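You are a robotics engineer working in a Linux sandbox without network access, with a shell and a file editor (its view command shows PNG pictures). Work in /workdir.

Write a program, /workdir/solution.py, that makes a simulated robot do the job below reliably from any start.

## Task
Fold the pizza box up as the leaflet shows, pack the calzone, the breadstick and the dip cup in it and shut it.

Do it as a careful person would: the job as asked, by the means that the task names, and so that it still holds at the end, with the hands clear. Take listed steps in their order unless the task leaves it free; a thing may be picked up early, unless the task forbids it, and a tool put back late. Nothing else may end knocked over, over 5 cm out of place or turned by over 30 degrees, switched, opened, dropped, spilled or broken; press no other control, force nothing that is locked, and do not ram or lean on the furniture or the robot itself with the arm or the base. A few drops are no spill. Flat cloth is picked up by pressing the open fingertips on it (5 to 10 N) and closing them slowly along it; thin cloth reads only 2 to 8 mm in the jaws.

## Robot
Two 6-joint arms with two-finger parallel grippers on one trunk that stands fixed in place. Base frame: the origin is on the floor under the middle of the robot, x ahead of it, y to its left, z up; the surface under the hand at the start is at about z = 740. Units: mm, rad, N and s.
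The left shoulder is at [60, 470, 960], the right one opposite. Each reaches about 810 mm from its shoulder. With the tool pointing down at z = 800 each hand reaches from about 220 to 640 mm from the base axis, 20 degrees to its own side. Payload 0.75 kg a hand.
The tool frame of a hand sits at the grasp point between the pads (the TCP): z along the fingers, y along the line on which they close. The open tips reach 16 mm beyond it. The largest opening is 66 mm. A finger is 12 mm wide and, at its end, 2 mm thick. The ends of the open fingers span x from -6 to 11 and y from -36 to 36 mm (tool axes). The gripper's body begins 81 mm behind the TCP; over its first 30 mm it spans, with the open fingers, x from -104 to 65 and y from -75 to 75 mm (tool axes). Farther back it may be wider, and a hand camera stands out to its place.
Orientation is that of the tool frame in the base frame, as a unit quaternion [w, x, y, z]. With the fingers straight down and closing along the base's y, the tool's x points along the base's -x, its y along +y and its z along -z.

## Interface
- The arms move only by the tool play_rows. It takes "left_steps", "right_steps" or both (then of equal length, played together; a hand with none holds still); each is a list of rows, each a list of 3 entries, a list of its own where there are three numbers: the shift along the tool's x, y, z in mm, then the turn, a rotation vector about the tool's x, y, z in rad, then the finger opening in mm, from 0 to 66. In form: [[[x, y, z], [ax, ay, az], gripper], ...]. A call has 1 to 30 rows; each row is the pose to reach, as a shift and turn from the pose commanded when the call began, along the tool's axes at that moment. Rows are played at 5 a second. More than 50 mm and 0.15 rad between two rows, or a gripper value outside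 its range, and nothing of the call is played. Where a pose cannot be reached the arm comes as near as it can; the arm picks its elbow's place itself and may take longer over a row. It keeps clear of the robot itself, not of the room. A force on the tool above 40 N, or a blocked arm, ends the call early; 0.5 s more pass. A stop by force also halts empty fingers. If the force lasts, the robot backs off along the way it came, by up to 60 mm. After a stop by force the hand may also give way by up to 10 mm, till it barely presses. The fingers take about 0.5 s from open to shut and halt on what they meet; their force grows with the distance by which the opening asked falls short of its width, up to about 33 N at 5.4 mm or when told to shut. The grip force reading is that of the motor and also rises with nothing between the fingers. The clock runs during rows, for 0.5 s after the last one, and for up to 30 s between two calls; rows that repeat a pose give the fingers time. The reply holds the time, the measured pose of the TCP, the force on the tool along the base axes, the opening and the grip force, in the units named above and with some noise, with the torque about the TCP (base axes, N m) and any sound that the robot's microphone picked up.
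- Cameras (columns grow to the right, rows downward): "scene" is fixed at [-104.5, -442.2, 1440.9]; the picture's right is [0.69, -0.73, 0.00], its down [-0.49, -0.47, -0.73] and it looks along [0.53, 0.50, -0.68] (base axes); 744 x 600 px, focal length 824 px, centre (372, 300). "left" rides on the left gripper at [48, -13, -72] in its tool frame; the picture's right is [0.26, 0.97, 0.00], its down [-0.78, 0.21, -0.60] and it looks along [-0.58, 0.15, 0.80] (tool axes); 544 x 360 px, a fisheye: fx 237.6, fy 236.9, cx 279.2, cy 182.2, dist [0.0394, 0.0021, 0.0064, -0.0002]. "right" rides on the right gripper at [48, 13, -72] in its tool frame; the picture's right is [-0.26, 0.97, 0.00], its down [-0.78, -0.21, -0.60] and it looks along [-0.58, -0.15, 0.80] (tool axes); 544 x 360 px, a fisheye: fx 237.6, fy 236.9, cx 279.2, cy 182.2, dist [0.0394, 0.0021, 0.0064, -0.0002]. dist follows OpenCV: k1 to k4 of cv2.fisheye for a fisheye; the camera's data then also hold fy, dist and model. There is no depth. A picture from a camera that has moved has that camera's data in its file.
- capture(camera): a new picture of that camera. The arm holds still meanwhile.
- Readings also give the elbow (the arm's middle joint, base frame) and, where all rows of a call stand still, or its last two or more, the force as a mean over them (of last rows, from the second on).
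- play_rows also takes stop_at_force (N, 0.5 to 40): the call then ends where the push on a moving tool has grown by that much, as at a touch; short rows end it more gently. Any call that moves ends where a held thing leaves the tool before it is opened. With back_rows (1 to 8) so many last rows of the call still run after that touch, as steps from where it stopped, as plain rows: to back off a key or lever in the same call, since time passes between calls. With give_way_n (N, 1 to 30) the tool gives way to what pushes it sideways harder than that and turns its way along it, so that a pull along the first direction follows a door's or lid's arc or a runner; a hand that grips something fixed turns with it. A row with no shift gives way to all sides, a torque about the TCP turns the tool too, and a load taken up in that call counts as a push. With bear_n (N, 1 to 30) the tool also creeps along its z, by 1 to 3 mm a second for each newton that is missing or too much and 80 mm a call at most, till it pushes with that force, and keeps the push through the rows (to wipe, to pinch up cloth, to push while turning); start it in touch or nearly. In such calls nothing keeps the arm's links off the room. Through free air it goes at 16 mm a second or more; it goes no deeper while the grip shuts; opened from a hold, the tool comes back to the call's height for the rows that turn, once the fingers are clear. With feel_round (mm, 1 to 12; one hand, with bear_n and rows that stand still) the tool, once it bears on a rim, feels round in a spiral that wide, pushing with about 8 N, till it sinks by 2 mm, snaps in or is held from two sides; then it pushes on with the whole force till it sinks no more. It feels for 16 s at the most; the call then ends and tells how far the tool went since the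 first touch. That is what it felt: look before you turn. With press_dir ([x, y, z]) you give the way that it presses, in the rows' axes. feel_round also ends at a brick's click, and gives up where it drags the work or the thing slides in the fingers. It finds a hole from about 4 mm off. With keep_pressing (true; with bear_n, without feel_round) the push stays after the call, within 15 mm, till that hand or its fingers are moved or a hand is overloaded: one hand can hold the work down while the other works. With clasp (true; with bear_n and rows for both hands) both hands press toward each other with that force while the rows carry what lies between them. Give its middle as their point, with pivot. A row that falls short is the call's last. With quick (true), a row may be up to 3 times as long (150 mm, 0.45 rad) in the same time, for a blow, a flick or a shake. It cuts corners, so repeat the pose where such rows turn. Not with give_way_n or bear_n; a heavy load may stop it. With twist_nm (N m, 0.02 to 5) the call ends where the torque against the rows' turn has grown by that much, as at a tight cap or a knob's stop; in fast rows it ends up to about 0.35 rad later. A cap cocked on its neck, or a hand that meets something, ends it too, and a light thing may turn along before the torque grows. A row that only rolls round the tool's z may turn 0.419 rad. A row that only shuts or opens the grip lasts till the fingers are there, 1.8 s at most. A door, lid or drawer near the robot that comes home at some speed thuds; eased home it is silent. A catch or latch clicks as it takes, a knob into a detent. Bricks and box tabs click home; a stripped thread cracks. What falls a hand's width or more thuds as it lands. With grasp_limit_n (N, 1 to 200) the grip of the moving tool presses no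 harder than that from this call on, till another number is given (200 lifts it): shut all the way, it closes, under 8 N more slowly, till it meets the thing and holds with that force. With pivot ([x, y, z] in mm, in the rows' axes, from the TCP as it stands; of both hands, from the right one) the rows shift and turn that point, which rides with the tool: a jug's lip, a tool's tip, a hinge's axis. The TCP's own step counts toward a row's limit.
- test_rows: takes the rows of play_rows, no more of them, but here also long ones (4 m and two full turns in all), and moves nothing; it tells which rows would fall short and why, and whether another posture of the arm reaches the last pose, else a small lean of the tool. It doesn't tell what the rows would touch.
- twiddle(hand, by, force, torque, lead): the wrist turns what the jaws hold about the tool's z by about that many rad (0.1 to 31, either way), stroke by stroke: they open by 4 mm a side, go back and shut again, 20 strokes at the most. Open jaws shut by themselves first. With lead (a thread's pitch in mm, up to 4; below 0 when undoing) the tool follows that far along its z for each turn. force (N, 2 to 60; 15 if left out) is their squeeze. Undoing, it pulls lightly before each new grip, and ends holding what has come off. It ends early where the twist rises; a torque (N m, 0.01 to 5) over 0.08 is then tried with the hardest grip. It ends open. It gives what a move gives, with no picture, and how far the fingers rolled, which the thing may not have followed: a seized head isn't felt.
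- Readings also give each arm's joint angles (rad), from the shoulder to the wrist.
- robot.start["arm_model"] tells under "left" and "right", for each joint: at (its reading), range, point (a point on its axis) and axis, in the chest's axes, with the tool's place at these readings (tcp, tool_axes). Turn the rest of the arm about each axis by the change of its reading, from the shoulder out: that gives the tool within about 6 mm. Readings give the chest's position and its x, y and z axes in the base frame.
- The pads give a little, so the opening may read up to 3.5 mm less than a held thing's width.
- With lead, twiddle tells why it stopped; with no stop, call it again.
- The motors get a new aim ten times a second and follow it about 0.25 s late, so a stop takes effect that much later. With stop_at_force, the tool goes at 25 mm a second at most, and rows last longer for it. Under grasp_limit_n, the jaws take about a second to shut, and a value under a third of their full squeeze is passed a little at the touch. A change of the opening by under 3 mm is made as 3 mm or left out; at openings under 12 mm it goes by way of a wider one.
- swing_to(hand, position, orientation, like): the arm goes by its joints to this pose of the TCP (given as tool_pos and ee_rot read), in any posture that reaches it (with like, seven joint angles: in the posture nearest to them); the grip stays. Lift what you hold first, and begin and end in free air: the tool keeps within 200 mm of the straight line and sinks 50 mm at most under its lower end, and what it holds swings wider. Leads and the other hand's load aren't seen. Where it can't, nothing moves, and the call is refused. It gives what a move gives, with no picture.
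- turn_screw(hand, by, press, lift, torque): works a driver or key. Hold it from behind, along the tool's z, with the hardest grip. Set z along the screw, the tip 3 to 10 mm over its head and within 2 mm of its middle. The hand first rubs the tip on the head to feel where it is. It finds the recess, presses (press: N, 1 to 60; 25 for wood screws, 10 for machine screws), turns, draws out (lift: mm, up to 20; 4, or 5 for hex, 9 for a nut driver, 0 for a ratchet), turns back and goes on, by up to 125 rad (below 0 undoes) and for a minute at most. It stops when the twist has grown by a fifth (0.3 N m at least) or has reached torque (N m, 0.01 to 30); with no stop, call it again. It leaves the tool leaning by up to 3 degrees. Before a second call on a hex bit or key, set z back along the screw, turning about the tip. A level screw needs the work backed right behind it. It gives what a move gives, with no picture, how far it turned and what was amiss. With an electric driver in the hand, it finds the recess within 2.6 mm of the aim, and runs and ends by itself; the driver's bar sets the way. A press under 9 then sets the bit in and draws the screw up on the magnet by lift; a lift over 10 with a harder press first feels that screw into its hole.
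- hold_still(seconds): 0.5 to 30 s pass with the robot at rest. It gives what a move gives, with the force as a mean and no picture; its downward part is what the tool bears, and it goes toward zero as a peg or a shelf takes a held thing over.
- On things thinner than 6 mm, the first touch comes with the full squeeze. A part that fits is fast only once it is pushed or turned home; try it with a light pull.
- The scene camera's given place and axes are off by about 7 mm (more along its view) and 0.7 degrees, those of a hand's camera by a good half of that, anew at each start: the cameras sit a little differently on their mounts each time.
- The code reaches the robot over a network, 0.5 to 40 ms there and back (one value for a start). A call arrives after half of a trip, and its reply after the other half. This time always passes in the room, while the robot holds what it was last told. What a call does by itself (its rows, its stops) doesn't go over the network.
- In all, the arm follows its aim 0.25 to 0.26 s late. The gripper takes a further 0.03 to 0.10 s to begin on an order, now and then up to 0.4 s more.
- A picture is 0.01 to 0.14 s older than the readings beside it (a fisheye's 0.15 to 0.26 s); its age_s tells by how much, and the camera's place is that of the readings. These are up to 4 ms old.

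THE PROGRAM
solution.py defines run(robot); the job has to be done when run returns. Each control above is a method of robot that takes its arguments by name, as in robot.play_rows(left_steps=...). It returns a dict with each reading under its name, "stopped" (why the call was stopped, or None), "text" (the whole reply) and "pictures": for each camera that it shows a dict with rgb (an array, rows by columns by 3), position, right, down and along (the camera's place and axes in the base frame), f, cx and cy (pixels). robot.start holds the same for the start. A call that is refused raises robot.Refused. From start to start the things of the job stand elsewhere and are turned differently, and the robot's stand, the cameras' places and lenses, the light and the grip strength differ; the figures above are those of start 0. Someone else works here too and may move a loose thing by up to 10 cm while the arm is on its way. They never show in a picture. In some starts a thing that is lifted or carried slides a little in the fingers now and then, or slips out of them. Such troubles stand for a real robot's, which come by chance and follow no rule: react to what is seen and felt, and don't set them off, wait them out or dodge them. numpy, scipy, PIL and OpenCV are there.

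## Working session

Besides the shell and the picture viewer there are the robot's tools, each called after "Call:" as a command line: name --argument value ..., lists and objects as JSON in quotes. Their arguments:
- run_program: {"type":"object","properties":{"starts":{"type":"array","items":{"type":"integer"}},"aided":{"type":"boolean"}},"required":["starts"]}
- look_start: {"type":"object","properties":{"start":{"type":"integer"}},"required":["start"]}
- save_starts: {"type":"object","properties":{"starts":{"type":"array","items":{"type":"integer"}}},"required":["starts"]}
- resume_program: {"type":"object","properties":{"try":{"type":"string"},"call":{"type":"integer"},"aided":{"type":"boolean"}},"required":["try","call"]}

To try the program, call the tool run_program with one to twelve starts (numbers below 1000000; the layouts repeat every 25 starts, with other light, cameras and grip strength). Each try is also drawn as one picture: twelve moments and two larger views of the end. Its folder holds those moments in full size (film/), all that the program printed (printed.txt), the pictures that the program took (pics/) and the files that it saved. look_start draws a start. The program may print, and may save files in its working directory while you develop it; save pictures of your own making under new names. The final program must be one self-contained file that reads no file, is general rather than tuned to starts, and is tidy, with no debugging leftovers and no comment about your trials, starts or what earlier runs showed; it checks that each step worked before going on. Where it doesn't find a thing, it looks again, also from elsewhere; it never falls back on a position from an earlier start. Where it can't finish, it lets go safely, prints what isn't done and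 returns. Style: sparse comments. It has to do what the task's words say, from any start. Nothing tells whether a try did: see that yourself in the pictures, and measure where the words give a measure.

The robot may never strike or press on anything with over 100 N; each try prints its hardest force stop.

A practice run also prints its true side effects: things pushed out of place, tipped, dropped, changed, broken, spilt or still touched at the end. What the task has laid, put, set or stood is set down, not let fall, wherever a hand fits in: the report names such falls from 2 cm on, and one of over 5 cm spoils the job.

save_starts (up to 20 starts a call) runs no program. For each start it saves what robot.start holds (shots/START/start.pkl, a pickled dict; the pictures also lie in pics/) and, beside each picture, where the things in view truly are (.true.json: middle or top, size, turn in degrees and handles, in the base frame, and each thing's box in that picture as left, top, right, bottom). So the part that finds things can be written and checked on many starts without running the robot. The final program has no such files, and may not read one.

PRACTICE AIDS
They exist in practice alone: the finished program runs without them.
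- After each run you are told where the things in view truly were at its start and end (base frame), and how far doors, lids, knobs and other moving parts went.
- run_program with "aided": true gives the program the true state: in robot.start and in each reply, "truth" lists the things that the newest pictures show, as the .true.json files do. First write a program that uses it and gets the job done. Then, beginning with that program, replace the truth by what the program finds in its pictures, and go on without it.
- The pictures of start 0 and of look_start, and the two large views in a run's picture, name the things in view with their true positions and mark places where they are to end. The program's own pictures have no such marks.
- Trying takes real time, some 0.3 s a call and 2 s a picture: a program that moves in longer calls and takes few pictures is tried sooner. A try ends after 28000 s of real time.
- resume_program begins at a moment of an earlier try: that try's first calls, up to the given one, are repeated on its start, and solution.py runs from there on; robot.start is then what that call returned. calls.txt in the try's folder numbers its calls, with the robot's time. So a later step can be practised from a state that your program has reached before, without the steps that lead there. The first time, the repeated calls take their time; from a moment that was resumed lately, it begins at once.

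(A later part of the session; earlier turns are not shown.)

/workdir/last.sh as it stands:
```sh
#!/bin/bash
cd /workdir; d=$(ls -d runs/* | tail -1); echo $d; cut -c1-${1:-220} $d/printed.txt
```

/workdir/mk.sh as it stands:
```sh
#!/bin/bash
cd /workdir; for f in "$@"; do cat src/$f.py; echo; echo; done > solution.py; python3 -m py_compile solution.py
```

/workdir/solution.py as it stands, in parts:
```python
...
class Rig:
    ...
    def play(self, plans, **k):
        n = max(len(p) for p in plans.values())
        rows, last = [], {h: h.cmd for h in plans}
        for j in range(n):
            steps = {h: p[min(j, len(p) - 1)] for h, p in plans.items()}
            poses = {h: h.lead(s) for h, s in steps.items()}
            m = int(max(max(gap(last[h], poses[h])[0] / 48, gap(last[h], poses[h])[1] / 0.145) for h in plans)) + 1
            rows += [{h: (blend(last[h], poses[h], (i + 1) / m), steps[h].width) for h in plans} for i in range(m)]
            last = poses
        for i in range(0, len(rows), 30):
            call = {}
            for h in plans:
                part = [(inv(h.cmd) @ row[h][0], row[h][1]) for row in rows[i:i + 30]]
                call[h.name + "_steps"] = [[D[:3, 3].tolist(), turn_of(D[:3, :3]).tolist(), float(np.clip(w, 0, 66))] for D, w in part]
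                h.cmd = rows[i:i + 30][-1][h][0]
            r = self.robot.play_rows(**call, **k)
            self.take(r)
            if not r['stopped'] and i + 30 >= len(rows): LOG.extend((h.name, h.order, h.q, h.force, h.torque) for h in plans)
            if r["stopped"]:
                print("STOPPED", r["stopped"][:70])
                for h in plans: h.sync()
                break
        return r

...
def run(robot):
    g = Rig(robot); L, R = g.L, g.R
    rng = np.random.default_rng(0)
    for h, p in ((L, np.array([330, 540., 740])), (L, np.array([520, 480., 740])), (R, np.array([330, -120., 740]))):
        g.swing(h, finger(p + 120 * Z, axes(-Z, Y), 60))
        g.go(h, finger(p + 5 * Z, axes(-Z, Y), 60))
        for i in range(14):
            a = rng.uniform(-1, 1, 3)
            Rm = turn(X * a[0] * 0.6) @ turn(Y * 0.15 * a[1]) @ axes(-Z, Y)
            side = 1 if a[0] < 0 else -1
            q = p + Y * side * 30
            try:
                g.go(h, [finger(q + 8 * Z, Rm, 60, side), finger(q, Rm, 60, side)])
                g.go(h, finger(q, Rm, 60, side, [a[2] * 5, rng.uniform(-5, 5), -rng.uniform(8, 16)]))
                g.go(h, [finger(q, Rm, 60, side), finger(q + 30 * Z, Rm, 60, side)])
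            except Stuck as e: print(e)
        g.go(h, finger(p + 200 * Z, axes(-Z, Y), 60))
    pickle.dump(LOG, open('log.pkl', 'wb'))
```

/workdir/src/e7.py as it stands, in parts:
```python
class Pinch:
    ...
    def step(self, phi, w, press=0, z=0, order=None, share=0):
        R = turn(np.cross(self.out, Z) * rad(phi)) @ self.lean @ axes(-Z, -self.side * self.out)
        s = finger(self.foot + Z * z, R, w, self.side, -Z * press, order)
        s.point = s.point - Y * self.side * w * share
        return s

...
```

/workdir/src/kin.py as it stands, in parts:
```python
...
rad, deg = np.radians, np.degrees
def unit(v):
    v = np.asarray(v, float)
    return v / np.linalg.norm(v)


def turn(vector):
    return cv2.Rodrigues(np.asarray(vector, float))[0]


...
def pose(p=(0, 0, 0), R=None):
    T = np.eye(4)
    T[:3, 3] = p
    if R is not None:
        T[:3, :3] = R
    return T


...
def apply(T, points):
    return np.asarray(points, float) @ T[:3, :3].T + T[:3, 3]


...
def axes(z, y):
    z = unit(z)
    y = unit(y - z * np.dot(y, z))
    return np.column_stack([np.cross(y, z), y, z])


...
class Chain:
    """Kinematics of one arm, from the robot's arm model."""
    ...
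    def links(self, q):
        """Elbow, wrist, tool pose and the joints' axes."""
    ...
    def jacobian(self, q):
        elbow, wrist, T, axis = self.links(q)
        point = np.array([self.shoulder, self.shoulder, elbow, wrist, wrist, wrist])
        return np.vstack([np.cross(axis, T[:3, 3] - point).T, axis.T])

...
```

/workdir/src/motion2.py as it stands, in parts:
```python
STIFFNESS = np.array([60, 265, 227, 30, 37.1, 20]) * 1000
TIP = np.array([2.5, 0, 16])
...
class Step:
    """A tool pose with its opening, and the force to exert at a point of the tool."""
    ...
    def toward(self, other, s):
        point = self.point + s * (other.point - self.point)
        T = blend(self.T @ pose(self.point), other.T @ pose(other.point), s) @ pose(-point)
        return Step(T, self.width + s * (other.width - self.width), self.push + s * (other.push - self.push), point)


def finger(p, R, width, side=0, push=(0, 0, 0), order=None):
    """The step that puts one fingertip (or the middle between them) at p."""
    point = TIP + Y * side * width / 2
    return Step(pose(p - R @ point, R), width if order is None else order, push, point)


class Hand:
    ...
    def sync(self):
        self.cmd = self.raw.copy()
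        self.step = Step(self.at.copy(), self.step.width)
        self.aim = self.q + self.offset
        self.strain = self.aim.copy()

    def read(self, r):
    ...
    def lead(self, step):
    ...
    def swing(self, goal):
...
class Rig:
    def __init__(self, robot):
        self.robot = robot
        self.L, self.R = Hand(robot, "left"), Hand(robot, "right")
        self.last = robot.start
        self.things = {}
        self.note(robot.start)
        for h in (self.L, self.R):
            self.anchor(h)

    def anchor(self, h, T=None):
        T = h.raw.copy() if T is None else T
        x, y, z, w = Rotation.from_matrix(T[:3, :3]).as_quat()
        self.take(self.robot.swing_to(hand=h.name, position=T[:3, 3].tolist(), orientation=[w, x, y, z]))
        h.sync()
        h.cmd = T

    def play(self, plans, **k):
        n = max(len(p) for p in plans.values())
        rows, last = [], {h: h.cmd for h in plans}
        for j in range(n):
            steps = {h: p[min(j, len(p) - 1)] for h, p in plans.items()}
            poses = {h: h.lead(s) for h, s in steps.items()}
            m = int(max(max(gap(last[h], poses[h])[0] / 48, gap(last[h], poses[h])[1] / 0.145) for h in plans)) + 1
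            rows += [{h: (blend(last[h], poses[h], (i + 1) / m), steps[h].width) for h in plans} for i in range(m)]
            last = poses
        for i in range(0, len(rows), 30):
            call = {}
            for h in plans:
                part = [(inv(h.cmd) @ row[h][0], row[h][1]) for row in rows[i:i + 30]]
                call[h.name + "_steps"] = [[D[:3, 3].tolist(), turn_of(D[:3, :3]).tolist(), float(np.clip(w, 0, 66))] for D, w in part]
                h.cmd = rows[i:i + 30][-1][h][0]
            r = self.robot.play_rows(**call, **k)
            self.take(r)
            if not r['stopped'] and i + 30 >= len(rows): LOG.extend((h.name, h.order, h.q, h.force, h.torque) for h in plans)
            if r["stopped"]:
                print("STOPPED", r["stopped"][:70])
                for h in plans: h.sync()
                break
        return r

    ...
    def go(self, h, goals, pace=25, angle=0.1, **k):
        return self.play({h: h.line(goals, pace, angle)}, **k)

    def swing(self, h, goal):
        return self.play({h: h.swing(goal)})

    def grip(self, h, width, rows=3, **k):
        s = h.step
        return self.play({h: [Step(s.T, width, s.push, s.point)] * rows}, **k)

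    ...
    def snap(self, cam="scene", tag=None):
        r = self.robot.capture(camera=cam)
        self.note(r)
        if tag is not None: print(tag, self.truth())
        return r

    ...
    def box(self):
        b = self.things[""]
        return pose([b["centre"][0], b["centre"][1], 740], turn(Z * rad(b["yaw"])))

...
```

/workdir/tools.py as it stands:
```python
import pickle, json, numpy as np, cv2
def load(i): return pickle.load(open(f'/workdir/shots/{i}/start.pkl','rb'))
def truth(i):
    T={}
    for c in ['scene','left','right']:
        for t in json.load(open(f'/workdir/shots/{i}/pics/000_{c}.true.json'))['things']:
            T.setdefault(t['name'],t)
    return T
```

Call:
run_program --starts '[0]'

```text
start 0: the program ran to its end; ended at 197 s after 137 calls; force stops 0; side effects: none; picture: runs/014_start0/film.png
truly, at the start (base frame, mm): pizza box middle [416.0, 110.0, 741.0], turned 11.0 degrees; calzone middle [398.0, -261.0, 761.0], turned -55.0 degrees; pizza box inside top [416.0, 111.0, 743.0], turned 11.0 degrees; breadstick middle [474.0, -222.0, 760.0], turned -68.0 degrees; dip cup middle [545.0, -185.0, 762.0], turned -52.0 degrees; pizza box left side middle [306.0, 88.0, 741.0], turned to 0.0 degrees (shut 90.0, open 0.0); pizza box left front ear middle [329.0, -27.0, 741.0], turned to -0.0 degrees (shut 90.0, open 0.0); pizza box front wall middle [439.0, -5.0, 741.0], turned to -0.0 degrees (shut 90.0, open 0.0); pizza box wall top middle [445.0, -34.0, 741.0], turned to -0.0 degrees (shut 90.0, open 0.0); serving board middle [474.0, -222.0, 745.0], turned -62.0 degrees; pizza box left back ear middle [284.0, 202.0, 741.0], turned to 0.0 degrees (shut 90.0, open 0.0); pizza box inner wall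 middle [450.0, -62.0, 741.0], turned to 0.0 degrees (shut 90.0, open 0.0); pizza box back wall middle [394.0, 225.0, 741.0], turned to -0.0 degrees (shut 90.0, open 0.0); pizza box right side middle [526.0, 132.0, 741.0], turned to 0.0 degrees (shut 90.0, open 0.0); pizza box right front ear middle [549.0, 16.0, 741.0], turned to -0.0 degrees (shut 90.0, open 0.0); pizza box right back ear middle [503.0, 246.0, 741.0], turned to 0.0 degrees (shut 90.0, open 0.0)
truly, at the end (base frame, mm): pizza box middle [416.0, 110.0, 741.0], turned 11.0 degrees; calzone middle [398.0, -261.0, 761.0], turned -55.0 degrees; pizza box inside top [416.0, 111.0, 743.0], turned 11.0 degrees; breadstick middle [474.0, -222.0, 760.0], turned -68.0 degrees; dip cup middle [545.0, -185.0, 762.0], turned -52.0 degrees; pizza box left front ear middle [329.0, -27.0, 741.0], turned to -0.0 degrees (shut 90.0, open 0.0); pizza box inner wall middle [450.0, -62.0, 741.0], turned to 0.0 degrees (shut 90.0, open 0.0); pizza box wall top middle [445.0, -34.0, 741.0], turned to -0.0 degrees (shut 90.0, open 0.0); pizza box right lid wing middle [471.0, 358.0, 741.0], turned to 0.0 degrees (shut 90.0, open 0.0); pizza box front wall middle [439.0, -5.0, 741.0], turned to -0.0 degrees (shut 90.0, open 0.0); serving board middle [474.0, -222.0, 745.0], turned -62.0 degrees; pizza box lid flap middle [351.0, 440.0, 741.0], turned to 0.0 degrees (shut 90.0, open 0.0); pizza box left side middle [306.0, 88.0, 741.0], turned to 0.0 degrees (shut 90.0, open 0.0); pizza box lid middle [372.0, 335.0, 741.0], turned to 0.0 degrees (shut 90.0, open 0.0); pizza box right back ear middle [503.0, 246.0, 741.0], turned to 0.0 degrees (shut 90.0, open 0.0); scrap tray middle [371.0, 661.0, 751.0], turned -90.0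 degrees
truly, parts that move: pizza box left side turns from 90 (shut) to 0 (open) degrees: 0 at the start, 0 to 0 on the way, 0 at the end; pizza box left front ear turns from 90 (shut) to 0 (open) degrees: -0 at the start, -0 to -0 on the way, -0 at the end; pizza box front wall turns from 90 (shut) to 0 (open) degrees: -0 at the start, -0 to -0 on the way, -0 at the end; pizza box wall top turns from 90 (shut) to 0 (open) degrees: -0 at the start, -0 to -0 on the way, -0 at the end; pizza box left back ear turns from 90 (shut) to 0 (open) degrees: 0 at the start, 0 to 0 on the way, 0 at the end; pizza box inner wall turns from 90 (shut) to 0 (open) degrees: 0 at the start, 0 to 0 on the way, 0 at the end; pizza box back wall turns from 90 (shut) to 0 (open) degrees: -0 at the start, -0 to -0 on the way, -0 at the end; pizza box right side turns from 90 (shut) to 0 (open) degrees: 0 at the start, 0 to 0 on the way, 0 at the end
```

```bash
cd /workdir && cat > t4.py <<'E'
exec(open('src/kin.py').read())
import pickle,sys
from tools import load
np.set_printoptions(suppress=True, precision=3, linewidth=200)
d=load(0); ch={n:Chain(d['arm_model'][n],np.array([0,0,960.])) for n in ('left','right')}
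LOG=pickle.load(open(sys.argv[1],'rb'))
rows=[]
for n,qc,q,f,t in LOG:
    c=ch[n]; tau=-c.jacobian(q).T@np.r_[f,t*1000]/1000
    elbow,wrist,T,axis=c.links(q)
    pivot=np.array([c.shoulder]*2+[elbow]+[wrist]*3)
    ld=lambda p:np.sum(axis*np.cross(p-pivot,-Z),1)/1000
    rows.append((qc-q,tau,ld(wrist+90*T[:3,2]),ld(elbow),ld(wrist),ld(T[:3,3]+50*T[:3,0]),n=='left'))
D,Tau,L0,Le,Lw,Lx=[np.array([r[i] for r in rows]) for i in range(6)]
left=np.array([r[6] for r in rows])
for j in range(6):
  for nm,m in (('L',left),('R',~left)):
    A=np.column_stack([Tau[m,j],L0[m,j],np.ones(m.sum())])
    x=np.linalg.lstsq(A,D[m,j],rcond=None)[0]; r=D[m,j]-A@x
    print(j,nm,'K',round(1/x[0],1),'sag',x[1:],'res mrad',(r.std()*1000).round(2),'range',(D[m,j].std()*1000).round(1))
E
python3 t4.py runs/014_start0/log.pkl
```

```text
0 L K 82.1 sag [0. 0.] res mrad 4.59 range 13.2
0 R K 77.8 sag [ 0. -0.] res mrad 4.08 range 14.9
1 L K 214.9 sag [-0.03  -0.002] res mrad 7.36 range 17.6
1 R K 242.2 sag [-0.05   0.005] res mrad 7.95 range 20.1
2 L K 312.2 sag [-0.033  0.001] res mrad 3.04 range 8.0
2 R K 298.2 sag [-0.146  0.027] res mrad 3.97 range 10.4
3 L K 60.0 sag [-0.102  0.   ] res mrad 4.8 range 8.2
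3 R K 63.7 sag [-0.067  0.   ] res mrad 4.96 range 8.8
4 L K 156.3 sag [-0.008 -0.002] res mrad 6.32 range 11.1
4 R K 173.2 sag [-0.091 -0.002] res mrad 6.41 range 9.8
5 L K 13.6 sag [0.    0.001] res mrad 7.96 range 15.0
5 R K 11.9 sag [0.    0.001] res mrad 7.12 range 12.6
```

```bash
cd /workdir && cat > t4.py <<'E'
import pickle,sys
from tools import load
d=load(0)
src=open('solution.py').read().replace("(h.name, h.order, h.q, h.force, h.torque)","(h.side.copy(), h.step.push.copy(), h.aim-h.offset)").replace("pickle.dump","0 and pickle.dump").replace("open('log.pkl', 'wb')","0")
exec(src)
class F:
    start=d
    def play_rows(s,**k): return dict(d,stopped=None,text='t:')
    swing_to=play_rows
d.setdefault('text','t:')
run(F()); S=LOG
np.set_printoptions(suppress=True, precision=4, linewidth=200)
ch={n:Chain(d['arm_model'][n],np.array([0,0,960.])) for n in ('left','right')}
LOG=pickle.load(open(sys.argv[1],'rb'))
print(len(S),len(LOG))
rows=[]
for (n,qc,q,f,t),(side,push,aim) in zip(LOG,S):
    c=ch[n]; tau=-c.jacobian(q).T@np.r_[f,t*1000]/1000
    elbow,wrist,T,axis=c.links(q)
    pivot=np.array([c.shoulder]*2+[elbow]+[wrist]*3)
    ld=lambda p:np.sum(axis*np.cross(p-pivot,-Z),1)/1000
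    rows.append((qc-q,tau,ld(wrist+90*T[:3,2]),side,np.abs(push).sum()>0,q-aim))
D,Tau,L0,Sd,P,E=[np.array([r[i] for r in rows]) for i in range(6)]
for j in range(6):
    m=~P
    A=np.column_stack([Sd[m,j],L0[m,j]]); x=np.linalg.lstsq(A,Tau[m,j],rcond=None)[0]
    print(j,'free: tau~side,load',x,'res',(Tau[m,j]-A@x).std().round(2),end=' | ')
    m=P
    A=np.column_stack([Tau[m,j],L0[m,j],Sd[m,j]])
    x=np.linalg.lstsq(A,D[m,j],rcond=None)[0]; r=D[m,j]-A@x
    print('pressed K',round(1/x[0],1),'sag,side',x[1:],'res mrad',(r.std()*1000).round(2),'tau rms',Tau[m,j].std().round(2),'err',(E[m,j].std()*1000).round(1))
np.savez('v/k.npz',D=D,Tau=Tau,L0=L0,Sd=Sd,P=P)
im=np.full((500,900,3),255,np.uint8)
for j in range(6):
    sag=[0,.041,.027,.11,.04,0][j]*L0[:,j]
    x=Tau[:,j]/np.abs(Tau[:,j]).max(); y=(D[:,j]+sag); ym=np.abs(y).max()
    ox,oy=150+300*(j%3),125+250*(j//3)
    for a,b,p in zip(x,y/ym,P): cv2.circle(im,(int(ox+130*a),int(oy-110*b)),2,(0,0,255) if p else (200,0,0),-1)
    cv2.putText(im,f"{j} {np.abs(Tau[:,j]).max():.1f}Nm {ym*1000:.0f}mrad",(ox-140,oy-100),0,0.5,(0,0,0))
cv2.imwrite('v/a.png',im)
E
python3 t4.py runs/014_start0/log.pkl
```

```text
135 135
0 free: tau~side,load [0.0643 0.    ] res 0.35 | pressed K 80.5 sag,side [0.     0.0031] res mrad 3.55 tau rms 1.81 err 2.3
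1 free: tau~side,load [ 1.4706 -1.1805] res 0.89 | pressed K 410.3 sag,side [-0.0228  0.0063] res mrad 3.14 tau rms 1.87 err 1.9
2 free: tau~side,load [1.5399 0.1992] res 0.8 | pressed K 352.6 sag,side [-0.02    0.0021] res mrad 3.17 tau rms 2.96 err 3.2
3 free: tau~side,load [ 0.0172 -4.5055] res 0.14 | pressed K 59.9 sag,side [-0.0632  0.0009] res mrad 4.04 tau rms 0.71 err 6.0
4 free: tau~side,load [ 0.6666 10.2151] res 0.81 | pressed K 119.8 sag,side [-0.0958  0.0035] res mrad 3.8 tau rms 1.79 err 6.2
5 free: tau~side,load [-0.0254  0.    ] res 0.04 | pressed K 12.6 sag,side [0.     0.0014] res mrad 6.32 tau rms 0.27 err 17.0
```

View /workdir/v/a.png

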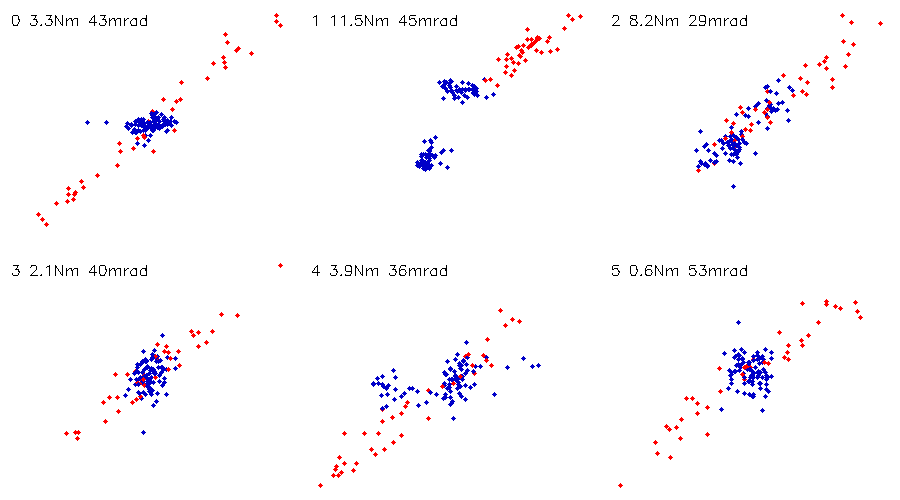

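```bash
cd /workdir
python3 - <<'E'
s=open('src/motion2.py').read()
s=s.replace("[60, 265, 227, 30, 37.1, 20]","[75, 300, 310, 58, 115, 12]")
s=s.replace('''                for h in plans: h.sync()
''','''                for h in plans:
                    h.sync()
                    self.anchor(h, h.lead(h.step))
''')
s=s.replace('''        h.sync()
        h.cmd = T''','''        h.cmd = T''')
s=s.replace('''            self.anchor(h)
''','''            self.anchor(h)
            h.sync()
''').replace('''        self.cmd = self.raw.copy()
''','')
open('src/motion2.py','w').write(s)
E
cat > src/f1.py <<'E'
class Pinch:
    def __init__(self, g, h, hinge, out, side, lean=0):
        B = g.box()
        self.g, self.h, self.side = g, h, side
        self.out = B[:3, :3] @ np.array([*out, 0.])
        self.foot = apply(B, [*hinge, 3.]) - 4 * self.out
        self.lean = turn(self.out * rad(lean))

    def step(self, phi, w, press=0, z=0, order=None, share=0, shove=0):
        R = turn(np.cross(self.out, Z) * rad(phi)) @ self.lean @ axes(-Z, -self.side * self.out)
        s = finger(self.foot + Z * z, R, w, self.side, -Z * press - self.out * shove, order)
        s.point = s.point - Y * self.side * w * share
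        return s

    def rebase(self):
        h = self.h
        self.foot[:2] = apply(h.at, TIP + Y * self.side * h.width / 2)[:2]


def fold(g, h, name, hinge, out, span, side, last, lean=0, press=22, force=13, V=1):
    show = g.show if V else lambda *a: None
    p = Pinch(g, h, hinge, out, side, lean); S = p.step
    w0 = span + 11
    low = -deg(3.4 / w0)
    g.swing(h, S(low, w0, z=80))
    g.go(h, [S(low, w0, z=15), S(low, w0, z=4)])
    g.go(h, [S(low, w0, z=-1, share=0.5), S(low, w0, 16, z=-1, share=0.5)], pace=10); show(h, 'press')
    g.play({h: [S(low, span + 5, 16, z=-1, order=0, share=0.5)] * 4 + [S(low, span + 5, press, z=-1, order=0, share=0.15, shove=4)] * 2}, grasp_limit_n=6); show(h, 'sq')
    rest = 0
    for stage in range(5):
        w = h.width
        done = w < 14
        phi = last if done else 45
        g.go(h, [S(6, w, press, -1, order=0, shove=4), S(phi, w, press, -1, order=0, shove=4)], angle=0.12, grasp_limit_n=force); show(h, 'tilt')
        if done: break
        if h.width < 14: print("slipped"); break
        p.rebase()
        rest += phi - 23
        guess = 4 + span * np.cos(rad(rest))
        g.go(h, [S(phi, h.width, 12, -1, order=0), S(phi, w0, 12, -1), S(phi, w0, 12, -1), S(0, w0, 12, -1), S(0, guess + 2, 16, -1), S(0, guess, press, -1)], angle=0.12); show(h, 'back')
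        g.grip(h, guess - 12, 4); show(h, 'probe')
        if h.width < guess - 8:
            g.play({h: [S(0, w, 14, -1, order=0) for w in np.linspace(h.width, 6, 4)]}); show(h, 'slide')
        p.rebase()
    p.rebase()
    g.go(h, [S(phi, w, 12, -1, order=0), S(phi / 2, 14, 12, -1), S(0, 14, 12, -1), S(0, 14, 0), S(0, 14, z=80)]); g.snap(h.name); g.show(h, 'end')
E
cat > src/e9.py <<'E'
def run(robot):
    g = Rig(robot); L, R = g.L, g.R
    fold(g, L, "left side", (-86.5, 0), (-1, 0), 51, 1, 25)
    fold(g, L, "right side", (86.5, 30), (1, 0), 51, -1, 25)
    g.snap()
E
./mk.sh kin motion2 f1 e9
```

```text
(no output)
```

Call:
run_program --starts '[0]' --aided true

```text
start 0: the program ran to its end; ended at 80 s after 37 calls; force stops 0; side effects: none; picture: runs/015_start0/film.png
truly, at the start (base frame, mm): pizza box middle [416.0, 110.0, 741.0], turned 11.0 degrees; calzone middle [398.0, -261.0, 761.0], turned -55.0 degrees; pizza box inside top [416.0, 111.0, 743.0], turned 11.0 degrees; breadstick middle [474.0, -222.0, 760.0], turned -68.0 degrees; dip cup middle [545.0, -185.0, 762.0], turned -52.0 degrees; pizza box left side middle [306.0, 88.0, 741.0], turned to 0.0 degrees (shut 90.0, open 0.0); pizza box left front ear middle [329.0, -27.0, 741.0], turned to -0.0 degrees (shut 90.0, open 0.0); pizza box front wall middle [439.0, -5.0, 741.0], turned to -0.0 degrees (shut 90.0, open 0.0); pizza box wall top middle [445.0, -34.0, 741.0], turned to -0.0 degrees (shut 90.0, open 0.0); serving board middle [474.0, -222.0, 745.0], turned -62.0 degrees; pizza box left back ear middle [284.0, 202.0, 741.0], turned to 0.0 degrees (shut 90.0, open 0.0); pizza box inner wall middle [450.0, -62.0, 741.0], turned to 0.0 degrees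 (shut 90.0, open 0.0); pizza box back wall middle [394.0, 225.0, 741.0], turned to -0.0 degrees (shut 90.0, open 0.0); pizza box right side middle [526.0, 132.0, 741.0], turned to 0.0 degrees (shut 90.0, open 0.0); pizza box right front ear middle [549.0, 16.0, 741.0], turned to -0.0 degrees (shut 90.0, open 0.0); pizza box right back ear middle [503.0, 246.0, 741.0], turned to 0.0 degrees (shut 90.0, open 0.0)
truly, at the end (base frame, mm): pizza box middle [402.0, 113.0, 742.0], turned 11.0 degrees; calzone middle [398.0, -261.0, 761.0], turned -55.0 degrees; pizza box inside top [402.0, 115.0, 743.0], turned 11.0 degrees; breadstick middle [474.0, -222.0, 760.0], turned -68.0 degrees; dip cup middle [545.0, -185.0, 762.0], turned -52.0 degrees; pizza box right side middle [502.0, 132.0, 763.0], turned to 55.1 degrees (shut 90.0, open 0.0); pizza box right back ear middle [479.0, 247.0, 763.0], turned to -0.0 degrees (shut 90.0, open 0.0); pizza box right front ear middle [524.0, 17.0, 762.0], turned to -0.0 degrees (shut 90.0, open 0.0); pizza box back wall middle [380.0, 228.0, 742.0], turned to -0.2 degrees (shut 90.0, open 0.0); leaflet middle [703.0, 181.0, 873.0], turned -93.0 degrees; pizza box front wall middle [424.0, -2.0, 742.0], turned to 0.5 degrees (shut 90.0, open 0.0); pizza box wall top middle [430.0, -30.0, 742.0], turned to 0.3 degrees (shut 90.0, open 0.0); pizza box left side middle [303.0, 94.0, 763.0], turned to 54.6 degrees (shut 90.0, open 0.0); pizza box right lid wing middle [458.0, 361.0, 742.0], turned to 0.1 degrees (shut 90.0, open 0.0); pizza box left back ear middle [281.0, 209.0, 762.0], turned to -0.0 degrees (shut 90.0, open 0.0); pizza box inner wall middle [435.0, -58.0, 742.0], turned to 0.3 degrees (shut 90.0, open 0.0)
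truly, parts that move: pizza box left side turns from 90 (shut) to 0 (open) degrees: 0 at the start, 0 to 106.5 on the way, 54.6 at the end; pizza box left front ear turns from 90 (shut) to 0 (open) degrees: -0 at the start, -0 to -0 on the way, -0 at the end; pizza box front wall turns from 90 (shut) to 0 (open) degrees: -0 at the start, -0 to 0.7 on the way, 0.5 at the end; pizza box wall top turns from 90 (shut) to 0 (open) degrees: -0 at the start, -0 to 0.3 on the way, 0.3 at the end; pizza box left back ear turns from 90 (shut) to 0 (open) degrees: 0 at the start, 0 to 0 on the way, -0 at the end; pizza box inner wall turns from 90 (shut) to 0 (open) degrees: 0 at the start, 0 to 0.3 on the way, 0.3 at the end; pizza box back wall turns from 90 (shut) to 0 (open) degrees: -0 at the start, -0.2 to 0.1 on the way, -0.2 at the end; pizza box right side turns from 90 (shut) to 0 (open) degrees: 0 at the start, 0 to 107.1 on the way, 55.1 at the end
0.8] rot [ 0.5  0.2 -0.1] F [-4.  6. 23.] w 50.2 0.0 [414, 109, 742] 11  ls=18
probe l err [-0.3  0.1 -0.9] rot [0.2 0.2 0.1] F [-3.  3. 22.] w 46.2 13.0 [413, 109, 742] 11  ls=17
tilt l err [1.4 0.4 0.4] rot [ 0.1 -1.1 -0.3] F [-9.  5. 27.] w 45.6 11.7 [413, 109, 741] 11  ls=62
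back l err [-3.5  0.5 -0.7] rot [0.4 0.3 0. ] F [-7.  8. 24.] w 43.2 9.1 [411, 109, 742] 11  ls=28
probe l err [-3.6  0.2 -0.8] rot [ 0.6  0.2 -0.3] F [-4.  7. 25.] w 42.7 10.5 [411, 109, 742] 11  
tilt l err [2.  0.6 0. ] rot [ 0.3 -0.4 -0.3] F [-11.   6.  27.] w 40.8 11.7 [411, 109, 741] 11  ls=74
back l err [-5.5 -0.5 -0.8] rot [0.6 0.3 0. ] F [-6.  6. 24.] w 34.0 3.0 [411, 110, 741] 11  ls=46
probe l err [ 4.1  1.3 -0.9] rot [ 0.3 -0.2  0.2] F [-2.  4. 21.] w 14.0 6.9 [410, 109, 741] 11  ls=70
slide l err [-0.4  0.4 -0.8] rot [ 0.5 -0.  -0.1] F [-4.  5. 16.] w 2.4 13.0 [409, 109, 741] 11  ls=87
tilt l err [ 0.1  0.  -0.1] rot [ 0.6 -0.6 -0.1] F [-11.   6.  24.] w 3.5 13.3 [409, 109, 741] 11  ls=106
end l err [-0.4  0.6 -0.6] rot [ 0.2  0.  -0.3] F [-0. -0. -7.] w 14.0 0.1 [426, 112, 742] 12  ls=55
press l err [-0.5  1.1 -0.7] rot [ 0.1 -0.   0.2] F [-8.  5. 21.] w 61.6 0.0 [426, 112, 742] 12  
sq l err [-0.5  2.1 -0.7] rot [0.  0.2 0.6] F [10. -3. 17.] w 48.1 8.4 [426, 112, 741] 12  
tilt l err [-1.   2.1  0.5] rot [-0.3  0.6  0.9] F [ 0.  3. 27.] w 47.0 12.7 [424, 112, 741] 13  rs=47
back l err [-0.6 -0.4 -0.7] rot [ 0.1 -0.2  0.1] F [ 9. -7. 11.] w 51.0 0.1 [424, 111, 741] 13  rs=19
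probe l err [-2.  -0.9 -0.9] rot [ 0.1 -0.  -0.1] F [ 9. -7. 12.] w 46.7 11.7 [425, 112, 741] 13  
tilt l err [-3.5 -0.7 -0.3] rot [-0.1  0.3  0.4] F [-1.  2. 28.] w 45.1 13.2 [422, 111, 741] 13  rs=64
back l err [-0.3  0.3 -0.8] rot [-0.2 -0.1  0.3] F [ 3. -2. 14.] w 42.7 4.2 [422, 112, 741] 14  rs=31
probe l err [-0.2  0.3 -0.6] rot [-0.1 -0.   0.7] F [ 1. -1. 12.] w 41.0 12.5 [422, 112, 741] 14  
tilt l err [-2.5 -1.8  0. ] rot [-1.1 -0.   1. ] F [ 2.  0. 25.] w 38.6 12.2 [421, 112, 741] 14  rs=78
back l err [-0.9  2.7 -0.7] rot [0.1 0.1 0.9] F [ 4. -2. 15.] w 33.2 4.8 [416, 113, 741] 14  rs=47
probe l err [-6.4 -0.5 -0.7] rot [0.2 0.8 0.7] F [ 3. -3. 16.] w 14.3 6.6 [419, 114, 741] 13  rs=70
slide l err [-0.8  0.1 -0.6] rot [-0.   0.4  0.6] F [10. -7.  7.] w 1.9 29.2 [421, 115, 741] 12  rs=87
tilt l err [-2.1  0.4 -0. ] rot [-0.4  0.6  0.8] F [11. -7. 13.] w 3.0 16.6 [419, 115, 741] 13  rs=107
end l err [-0.5 -0.8 -0.6] rot [-0.1  0.1 -0.2] F [ 1. -1. -5.] w 13.8 0.0 [402, 113, 742] 11  rs=55
```

```bash
cd /workdir && ./last.sh | head -8
```

```text
runs/015_start0
press l err [-0.4  0.5 -0.1] rot [0.1 0.  0. ] F [ 0.  1. 22.] w 61.8 0.1 [416, 110, 741] 11  
sq l err [-6.5 -0.7 -1. ] rot [ 0.5  0.3 -0.4] F [-8.  2. 27.] w 54.8 4.7 [415, 109, 741] 11  
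tilt l err [-5.9 -1.  -1.9] rot [ 0.2 -0.1 -1.1] F [-14.   6.  26.] w 48.1 12.1 [415, 109, 741] 11  ls=48
back l err [-2.   0.1 -0.8] rot [ 0.5  0.2 -0.1] F [-4.  6. 23.] w 50.2 0.0 [414, 109, 742] 11  ls=18
probe l err [-0.3  0.1 -0.9] rot [0.2 0.2 0.1] F [-3.  3. 22.] w 46.2 13.0 [413, 109, 742] 11  ls=17
tilt l err [1.4 0.4 0.4] rot [ 0.1 -1.1 -0.3] F [-9.  5. 27.] w 45.6 11.7 [413, 109, 741] 11  ls=62
back l err [-3.5  0.5 -0.7] rot [0.4 0.3 0. ] F [-7.  8. 24.] w 43.2 9.1 [411, 109, 742] 11  ls=28
```

```bash
cd /workdir
cat > src/f1.py <<'E'
class Pinch:
    def __init__(self, g, h, hinge, out, side, lean=0, depth=4):
        B = g.box()
        self.g, self.h, self.side = g, h, side
        self.out = B[:3, :3] @ np.array([*out, 0.])
        self.foot = apply(B, [*hinge, 2.]) - depth * self.out
        self.lean = turn(self.out * rad(lean))

    def step(self, phi, w, press=0, z=0, order=None, share=0, shove=0, twist=0):
        R = turn(Z * rad(twist)) @ turn(np.cross(self.out, Z) * rad(phi)) @ self.lean @ axes(-Z, -self.side * self.out)
        s = finger(self.foot + Z * z, R, w, self.side, -Z * press - self.out * shove, order)
        s.point = s.point - Y * self.side * w * share
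        return s

    def rebase(self):
        h = self.h
        self.foot[:2] = apply(h.at, TIP + Y * self.side * h.width / 2)[:2]


def lift(g, h, hinge, out, span, side, lean=0, press=22, force=13, V=0):
    show = g.show if V else lambda *a: None
    p = Pinch(g, h, hinge, out, side, lean); S = p.step
    w0 = span + 11
    low = -deg(3.4 / w0)
    g.swing(h, S(low, w0, z=80))
    g.go(h, [S(low, w0, z=15), S(low, w0, z=5)])
    g.go(h, [S(low, w0, share=0.5), S(low, w0, 16, share=0.5)], pace=10); show(h, 'press')
    g.play({h: [S(low, span + 5, 16, order=0, share=0.5)] * 4 + [S(low, span + 5, press, order=0, share=0.15, shove=4)] * 2}, grasp_limit_n=6); show(h, 'sq')
    w = h.width
    g.go(h, [S(6, w, press, order=0, shove=4), S(45, w, press, order=0, shove=4)], angle=0.12, grasp_limit_n=force); g.show(h, 'tilt')
    p.rebase()
    g.go(h, [S(45, h.width, 12, order=0), S(45, 66, 12), S(45, 66, 12), S(0, 66, 12), S(0, 66), S(0, 66, z=25)], angle=0.12); show(h, 'back')


def stand(g, h, hinge, out, span, side, lean=0, top=45, depth=8, V=0):
    show = g.show if V else lambda *a: None
    p = Pinch(g, h, hinge, out, side, lean, depth); S = p.step
    w0 = depth + span * np.cos(rad(19))
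    g.go(h, [S(1, 66, z=10), S(1, 66), S(1, 66, 22), S(1, w0, 22)])
    ws = np.r_[np.linspace(w0 - 2, w0 - 14, 8), np.linspace(w0 - 18, depth + 2, 6)]
    g.play({h: [S(1, w, 22, order=w - 3, twist=[6, 0, -6, 0][i % 4] * (i < 12)) for i, w in enumerate(ws)]}, grasp_limit_n=15); g.show(h, 'shut')
    p.rebase()
    w = h.width
    g.go(h, [S(1, w, 18, order=0), S(top, w * 0.7, 18, order=0)], angle=0.12); g.show(h, 'tilt')
    p.rebase()
    g.go(h, [S(top, h.width, 12, order=0), S(top, 20, 12), S(0, 50, 12), S(0, 50), S(0, 50, z=70)], angle=0.12); show(h, 'end')


def leaning(toward, tilt):
    """Tool axes with the wrist leaning toward a horizontal direction and the jaws level."""
    d = unit([toward[0], toward[1], 0])
    return axes(-Z * np.cos(rad(tilt)) - d * np.sin(rad(tilt)), np.cross(d, Z))


def corner(p, R, width, toward, push=(0, 0, 0)):
    point = TIP + X * 6 * np.clip(R[:, 0] @ toward * 8, -1, 1)
    return Step(pose(p - R @ point, R), width, push, point)


def hold(g, h, spot, R, w=10, press=20):
    p = apply(g.box(), [*spot, 2.])
    g.swing(h, corner(p + 90 * Z, R, w, -Z))
    g.go(h, [corner(p + 10 * Z, R, w, -Z)])
    g.go(h, [corner(p, R, w, -Z), corner(p, R, w, -Z, -Z * press)], pace=5); g.show(h, 'hold')


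def unhold(g, h, up=90):
    s = h.step
    g.go(h, [Step(s.T, s.width, point=s.point), Step(pose(Z * up) @ s.T, s.width, point=s.point)])


def flatten(g, h, hinge, out, side, top=166, r=42):
    B = g.box()
    out = B[:3, :3] @ np.array([*out, 0.]); hinge = apply(B, [*hinge, 1.5])
    R = axes(-Z, side * np.cross(out, Z))
    def S(a, f=0):
        n = out * np.sin(rad(a)) - Z * np.cos(rad(a))
        return corner(hinge + r * (out * np.cos(rad(a)) + Z * np.sin(rad(a))) + 1.5 * n, R, 30, -out, -n * f)
    s = S(50)
    g.swing(h, Step(pose(Z * 60) @ s.T, 30))
    g.go(h, [s, S(70), S(90, 2), S(110, 4), S(130, 5)], pace=12); g.show(h, 130)
    g.go(h, [S(145, 6), S(top - 8, 7)], pace=12); g.show(h, top - 8)
    g.go(h, [S(top, 8)], pace=12); g.show(h, top)
    g.go(h, [S(145, 4), S(120, 2), S(95), S(75), Step(pose(Z * 50) @ S(75).T, 30)], pace=15); g.snap(h.name); g.show(h, 'end')
E
cat > src/e10.py <<'E'
def run(robot):
    g = Rig(robot); L, R = g.L, g.R
    for a in (((-86.5, 0), (-1, 0), 51, 1), ((86.5, 30), (1, 0), 51, -1)):
        lift(g, L, *a); stand(g, L, *a)
    g.snap(tag='')
    hold(g, R, (0, -70), leaning(g.box()[:3, :3] @ [-0.2, -1, 0], 42))
    flatten(g, L, (-86.5, 45), (-1, 0), 1)
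    flatten(g, L, (86.5, 45), (1, 0), -1)
    unhold(g, R)
    g.snap(tag='')
E
./mk.sh kin motion2 f1 e10
```

```text
(no output)
```

Call:
run_program --starts '[0]' --aided true

```text
start 0: the program ran to its end; ended at 88 s after 40 calls; force stops 0; side effects: none; picture: runs/016_start0/film.png
truly, at the start (base frame, mm): pizza box middle [416.0, 110.0, 741.0], turned 11.0 degrees; calzone middle [398.0, -261.0, 761.0], turned -55.0 degrees; pizza box inside top [416.0, 111.0, 743.0], turned 11.0 degrees; breadstick middle [474.0, -222.0, 760.0], turned -68.0 degrees; dip cup middle [545.0, -185.0, 762.0], turned -52.0 degrees; pizza box left side middle [306.0, 88.0, 741.0], turned to 0.0 degrees (shut 90.0, open 0.0); pizza box left front ear middle [329.0, -27.0, 741.0], turned to -0.0 degrees (shut 90.0, open 0.0); pizza box front wall middle [439.0, -5.0, 741.0], turned to -0.0 degrees (shut 90.0, open 0.0); pizza box wall top middle [445.0, -34.0, 741.0], turned to -0.0 degrees (shut 90.0, open 0.0); serving board middle [474.0, -222.0, 745.0], turned -62.0 degrees; pizza box left back ear middle [284.0, 202.0, 741.0], turned to 0.0 degrees (shut 90.0, open 0.0); pizza box inner wall middle [450.0, -62.0, 741.0], turned to 0.0 degrees (shut 90.0, open 0.0); pizza box back wall middle [394.0, 225.0, 741.0], turned to -0.0 degrees (shut 90.0, open 0.0); pizza box right side middle [526.0, 132.0, 741.0], turned to 0.0 degrees (shut 90.0, open 0.0); pizza box right front ear middle [549.0, 16.0, 741.0], turned to -0.0 degrees (shut 90.0, open 0.0); pizza box right back ear middle [503.0, 246.0, 741.0], turned to 0.0 degrees (shut 90.0, open 0.0)
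truly, at the end (base frame, mm): pizza box middle [410.0, 109.0, 742.0], turned 13.0 degrees; calzone middle [398.0, -261.0, 761.0], turned -55.0 degrees; pizza box inside top [410.0, 111.0, 743.0], turned 13.0 degrees; breadstick middle [474.0, -222.0, 760.0], turned -68.0 degrees; pizza box right side middle [515.0, 134.0, 755.0], turned to 32.8 degrees (shut 90.0, open 0.0); pizza box front wall middle [437.0, -5.0, 742.0], turned to 0.2 degrees (shut 90.0, open 0.0); pizza box right back ear middle [488.0, 248.0, 755.0], turned to 0.0 degrees (shut 90.0, open 0.0); pizza box wall top middle [444.0, -33.0, 742.0], turned to -0.0 degrees (shut 90.0, open 0.0); pizza box left front ear middle [333.0, -30.0, 757.0], turned to -0.0 degrees (shut 90.0, open 0.0); pizza box inner wall middle [450.0, -61.0, 742.0], turned to -0.0 degrees (shut 90.0, open 0.0); pizza box right front ear middle [542.0, 20.0, 755.0], turned to 0.0 degrees (shut 90.0, open 0.0); pizza box left side middle [306.0, 85.0, 757.0], turned to 36.7 degrees (shut 90.0, open 0.0); pizza box back wall middle [383.0, 223.0, 742.0], turned to -0.0 degrees (shut 90.0, open 0.0); leaflet middle [703.0, 181.0, 873.0], turned -93.0 degrees; pizza box right lid wing middle [456.0, 359.0, 742.0], turned to 0.0 degrees (shut 90.0, open 0.0); pizza box left back ear middle [279.0, 198.0, 757.0], turned to 0.0 degrees (shut 90.0, open 0.0)
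truly, parts that move: pizza box left side turns from 90 (shut) to 0 (open) degrees: 0 at the start, 0 to 74.2 on the way, 36.7 at the end; pizza box left front ear turns from 90 (shut) to 0 (open) degrees: -0 at the start, -0 to -0 on the way, -0 at the end; pizza box front wall turns from 90 (shut) to 0 (open) degrees: -0 at the start, -0 to 0.2 on the way, 0.2 at the end; pizza box wall top turns from 90 (shut) to 0 (open) degrees: -0 at the start, -0 to -0 on the way, -0 at the end; pizza box left back ear turns from 90 (shut) to 0 (open) degrees: 0 at the start, 0 to 0 on the way, 0 at the end; pizza box inner wall turns from 90 (shut) to 0 (open) degrees: 0 at the start, 0 to 0 on the way, -0 at the end; pizza box back wall turns from 90 (shut) to 0 (open) degrees: -0 at the start, -0 to -0 on the way, -0 at the end; pizza box right side turns from 90 (shut) to 0 (open) degrees: 0 at the start, 0 to 71.7 on the way, 32.8 at the end
tilt l err [-7.1 -0.8 -1. ] rot [ 0.6  0.1 -1.3] F [-14.   7.  27.] w 47.2 13.1 [415, 109, 741] 11  ls=48
shut l err [-16.8  -7.6   0.2] rot [ 0.5  0.7 -1.1] F [-14.   9.  27.] w 42.1 15.7 [426, 108, 741] 12  ls=30
tilt l err [-2.3  0.   4.9] rot [ 0.   0.3 -0.9] F [-14.  12.  30.] w 40.8 15.1 [427, 108, 741] 12  ls=74
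tilt l err [-1.6  0.8  0.5] rot [-0.5  0.5  0.9] F [ 1.  4. 28.] w 47.0 13.2 [426, 108, 741] 13  ls=37 rs=47
shut l err [9.5 8.4 3.1] rot [ 0.  -0.7  0.3] F [12. -4. 14.] w 37.0 12.6 [411, 109, 741] 13  rs=30
tilt l err [ 0.3 -1.1  7.7] rot [-0.6 -0.6  0.9] F [-7.  4. 31.] w 39.4 17.4 [411, 109, 741] 13  rs=72
 [410, 109, 742] 13  rs=33
hold r err [ 0.1  0.1 -0.6] rot [ 0.1 -0.3  0.1] F [ 0. -2. 22.] w 10.3 0.3 [410, 109, 741] 13  
130 l err [ 8.2  5.2 -1.2] rot [-0.1 -0.3  0.8] F [-6.  6.  2.] w 29.7 0.1 [410, 109, 741] 13  
158 l err [ 3.1  6.2 -3.6] rot [0.5 0.2 0.8] F [-4.  5.  3.] w 29.7 0.0 [410, 109, 741] 13  
166 l err [ 1.1  5.8 -4.4] rot [0.6 0.4 0.5] F [-5.  5.  3.] w 29.7 0.1 [410, 109, 741] 13  
end l err [-0.8 -0.5 -0.6] rot [0.1 0.1 0.1] F [-0.  0. -6.] w 29.7 0.1 [410, 109, 741] 13  
130 l err [-11.2  -6.3  -6.4] rot [ 0.1  1.  -0.8] F [10. -8. -4.] w 29.7 0.0 [410, 109, 741] 13  
158 l err [-9.7 -3.7 -7.1] rot [ 0.2  1.2 -0.4] F [ 0. -0.  2.] w 29.7 0.1 [410, 109, 741] 13  
166 l err [-9.2 -1.8 -7.9] rot [ 0.3  1.4 -0.2] F [ 1. -1.  4.] w 29.7 0.0 [410, 109, 741] 13  
end l err [ 0.3  0.2 -1.7] rot [ 0.1  0.2 -0.1] F [ 2. -1. -6.] w 29.7 0.0 [410, 109, 741] 13  
 [410, 109, 742] 13
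```

```bash
cd /workdir && ls runs/015_start0/pics runs/016_start0/pics | grep png | tr '\n' ' '; python3 - <<'E'
import glob
from PIL import Image
a=Image.open('start0/pics/000_left.png').convert('RGB') if 0 else Image.open('shots/0/pics/000_left.png').convert('RGB')
b=Image.open(sorted(glob.glob('runs/015_start0/pics/*_left.png'))[1]).convert('RGB')
W=Image.new('RGB',(1088,1000))
for j,i in enumerate((a,b)):
    W.paste(i.crop((0,110,544,360)).resize((1088,500),Image.LANCZOS),(0,500*j))
W.point(lambda v:int(255*(v/255)**0.55)).save('v/a.png')
E
```

```text
000_left.png 000_right.png 000_scene.png 026_left.png 049_left.png 050_scene.png 000_left.png 000_right.png 000_scene.png 031_scene.png 043_left.png 051_left.png 054_scene.png 
```

View /workdir/v/a.png

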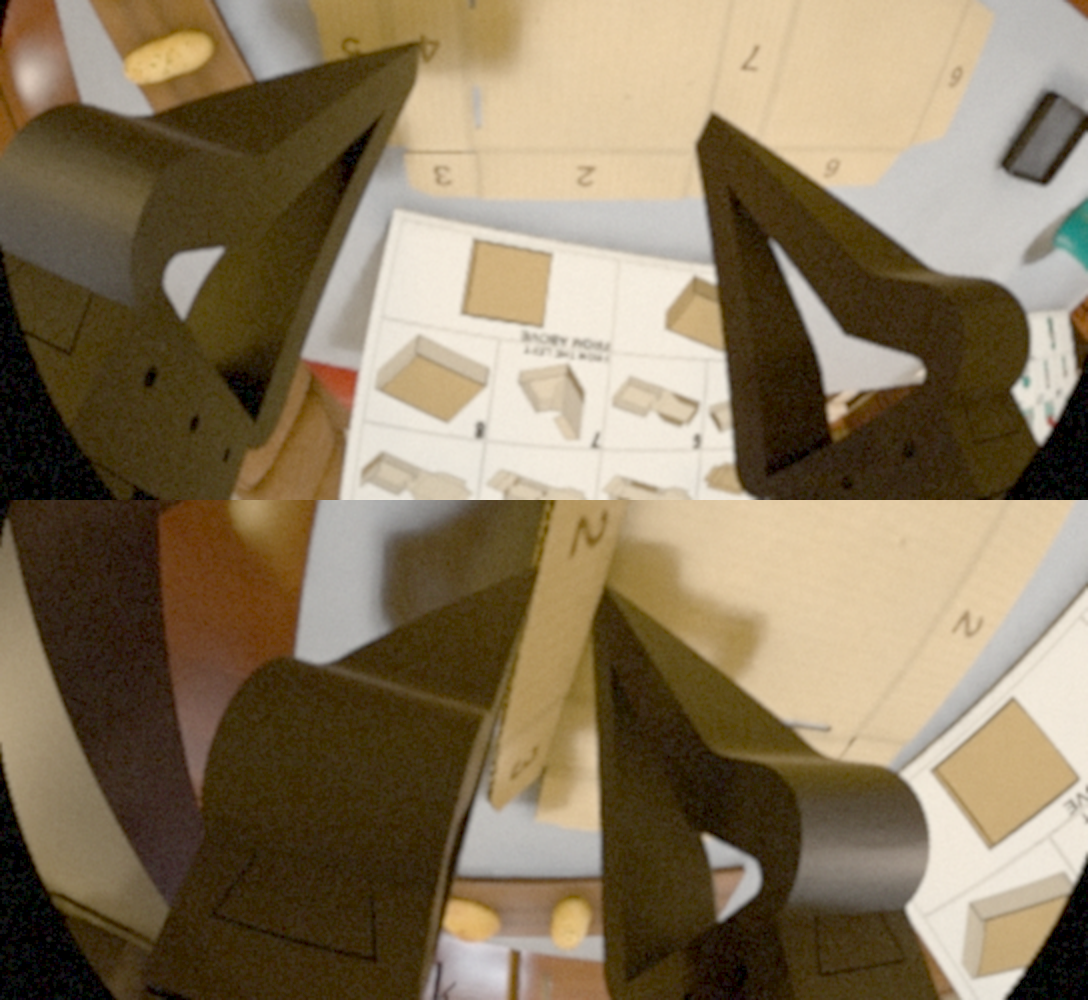

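```bash
cd /workdir && python3 - <<'E'
import numpy as np, cv2
K=np.array([[237.6,0,279.2],[0,236.9,182.2],[0,0,1]]);D=np.array([0.0394,0.0021,0.0064,-0.0002])
R=np.array([[.26,.97,0],[-.78,.21,-.6],[-.58,.15,.8]]);c=np.array([48,-13,-72.])
def ray(p):
    u=cv2.fisheye.undistortPoints(np.array([[p]],float),K,D)[0,0]; v=R.T@np.r_[u,1]; return v/np.linalg.norm(v)
for n,a,b in [('tipfar',(356.5,167),(303.5,154)),('tipnear',(348.5,183),(296,172.5)),('kneenear',(436,248.5),(356,237.5)),('kneefar',(467,248.5),(415,238.5)),('base',(369,350),(303,347.5)),('bulgenear',(480,277.5),(400,280)),('bulgefar',(514,277),(464,280))]:
    A=np.zeros((3,3));B=np.zeros(3)
    for p,w in((a,65.9),(b,13.9)):
        v=ray(p);M=np.eye(3)-np.outer(v,v);A+=M;B+=M@(c-[0,w/2,0])
    print(n,np.linalg.solve(A,B).round(1))
E
```

```text
tipfar [ 1.3  2.9 16.7]
tipnear [-7.3  2.1 14.7]
kneenear [ 14.    6.4 -39.6]
kneefar [ 11.1  28.9 -34.8]
base [-31.6   9.1 -52.1]
bulgenear [ 19.3   9.4 -53.1]
bulgefar [ 19.2  28.8 -53.2]
```

```bash
cd /workdir && python3 - <<'E'
import numpy as np, cv2
K=np.array([[237.6,0,279.2],[0,236.9,182.2],[0,0,1]]);D=np.array([0.0394,0.0021,0.0064,-0.0002])
R=np.array([[.26,.97,0],[-.78,.21,-.6],[-.58,.15,.8]]);c=np.array([48,-13,-72.])
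def ray(p):
    u=cv2.fisheye.undistortPoints(np.array([[p]],float),K,D)[0,0]; v=R.T@np.r_[u,1]; return v/np.linalg.norm(v)
for n,a,b in [('tip+x',(356.5,167),(303.5,154)),('tip-x',(348.5,183),(296,172.5)),('knee',(436,248.5),(356,237.5)),('base',(369,350),(303,347.5)),('bulge',(480,277.5),(400,280))]:
    print(n,[ (c+ray(p)*(w/2+1-c[1])/ray(p)[1]).round(1) for p,w in((a,65.9),(b,13.9))])
E
```

```text
tip+x [array([ 3.2, 34. , 13.3]), array([5.1, 7.9, 9.3])]
tip-x [array([-5.8, 34. , 13. ]), array([-4.8,  7.9, 10.2])]
knee [array([ 17.4,  33.9, -43. ]), array([ 21. ,   8. , -46.2])]
base [array([-20.1,  34. , -55.7]), array([ -9.1,   8. , -57.2])]
bulge [array([ 23.8,  34. , -55.8]), array([ 27.5,   8. , -58.7])]
```

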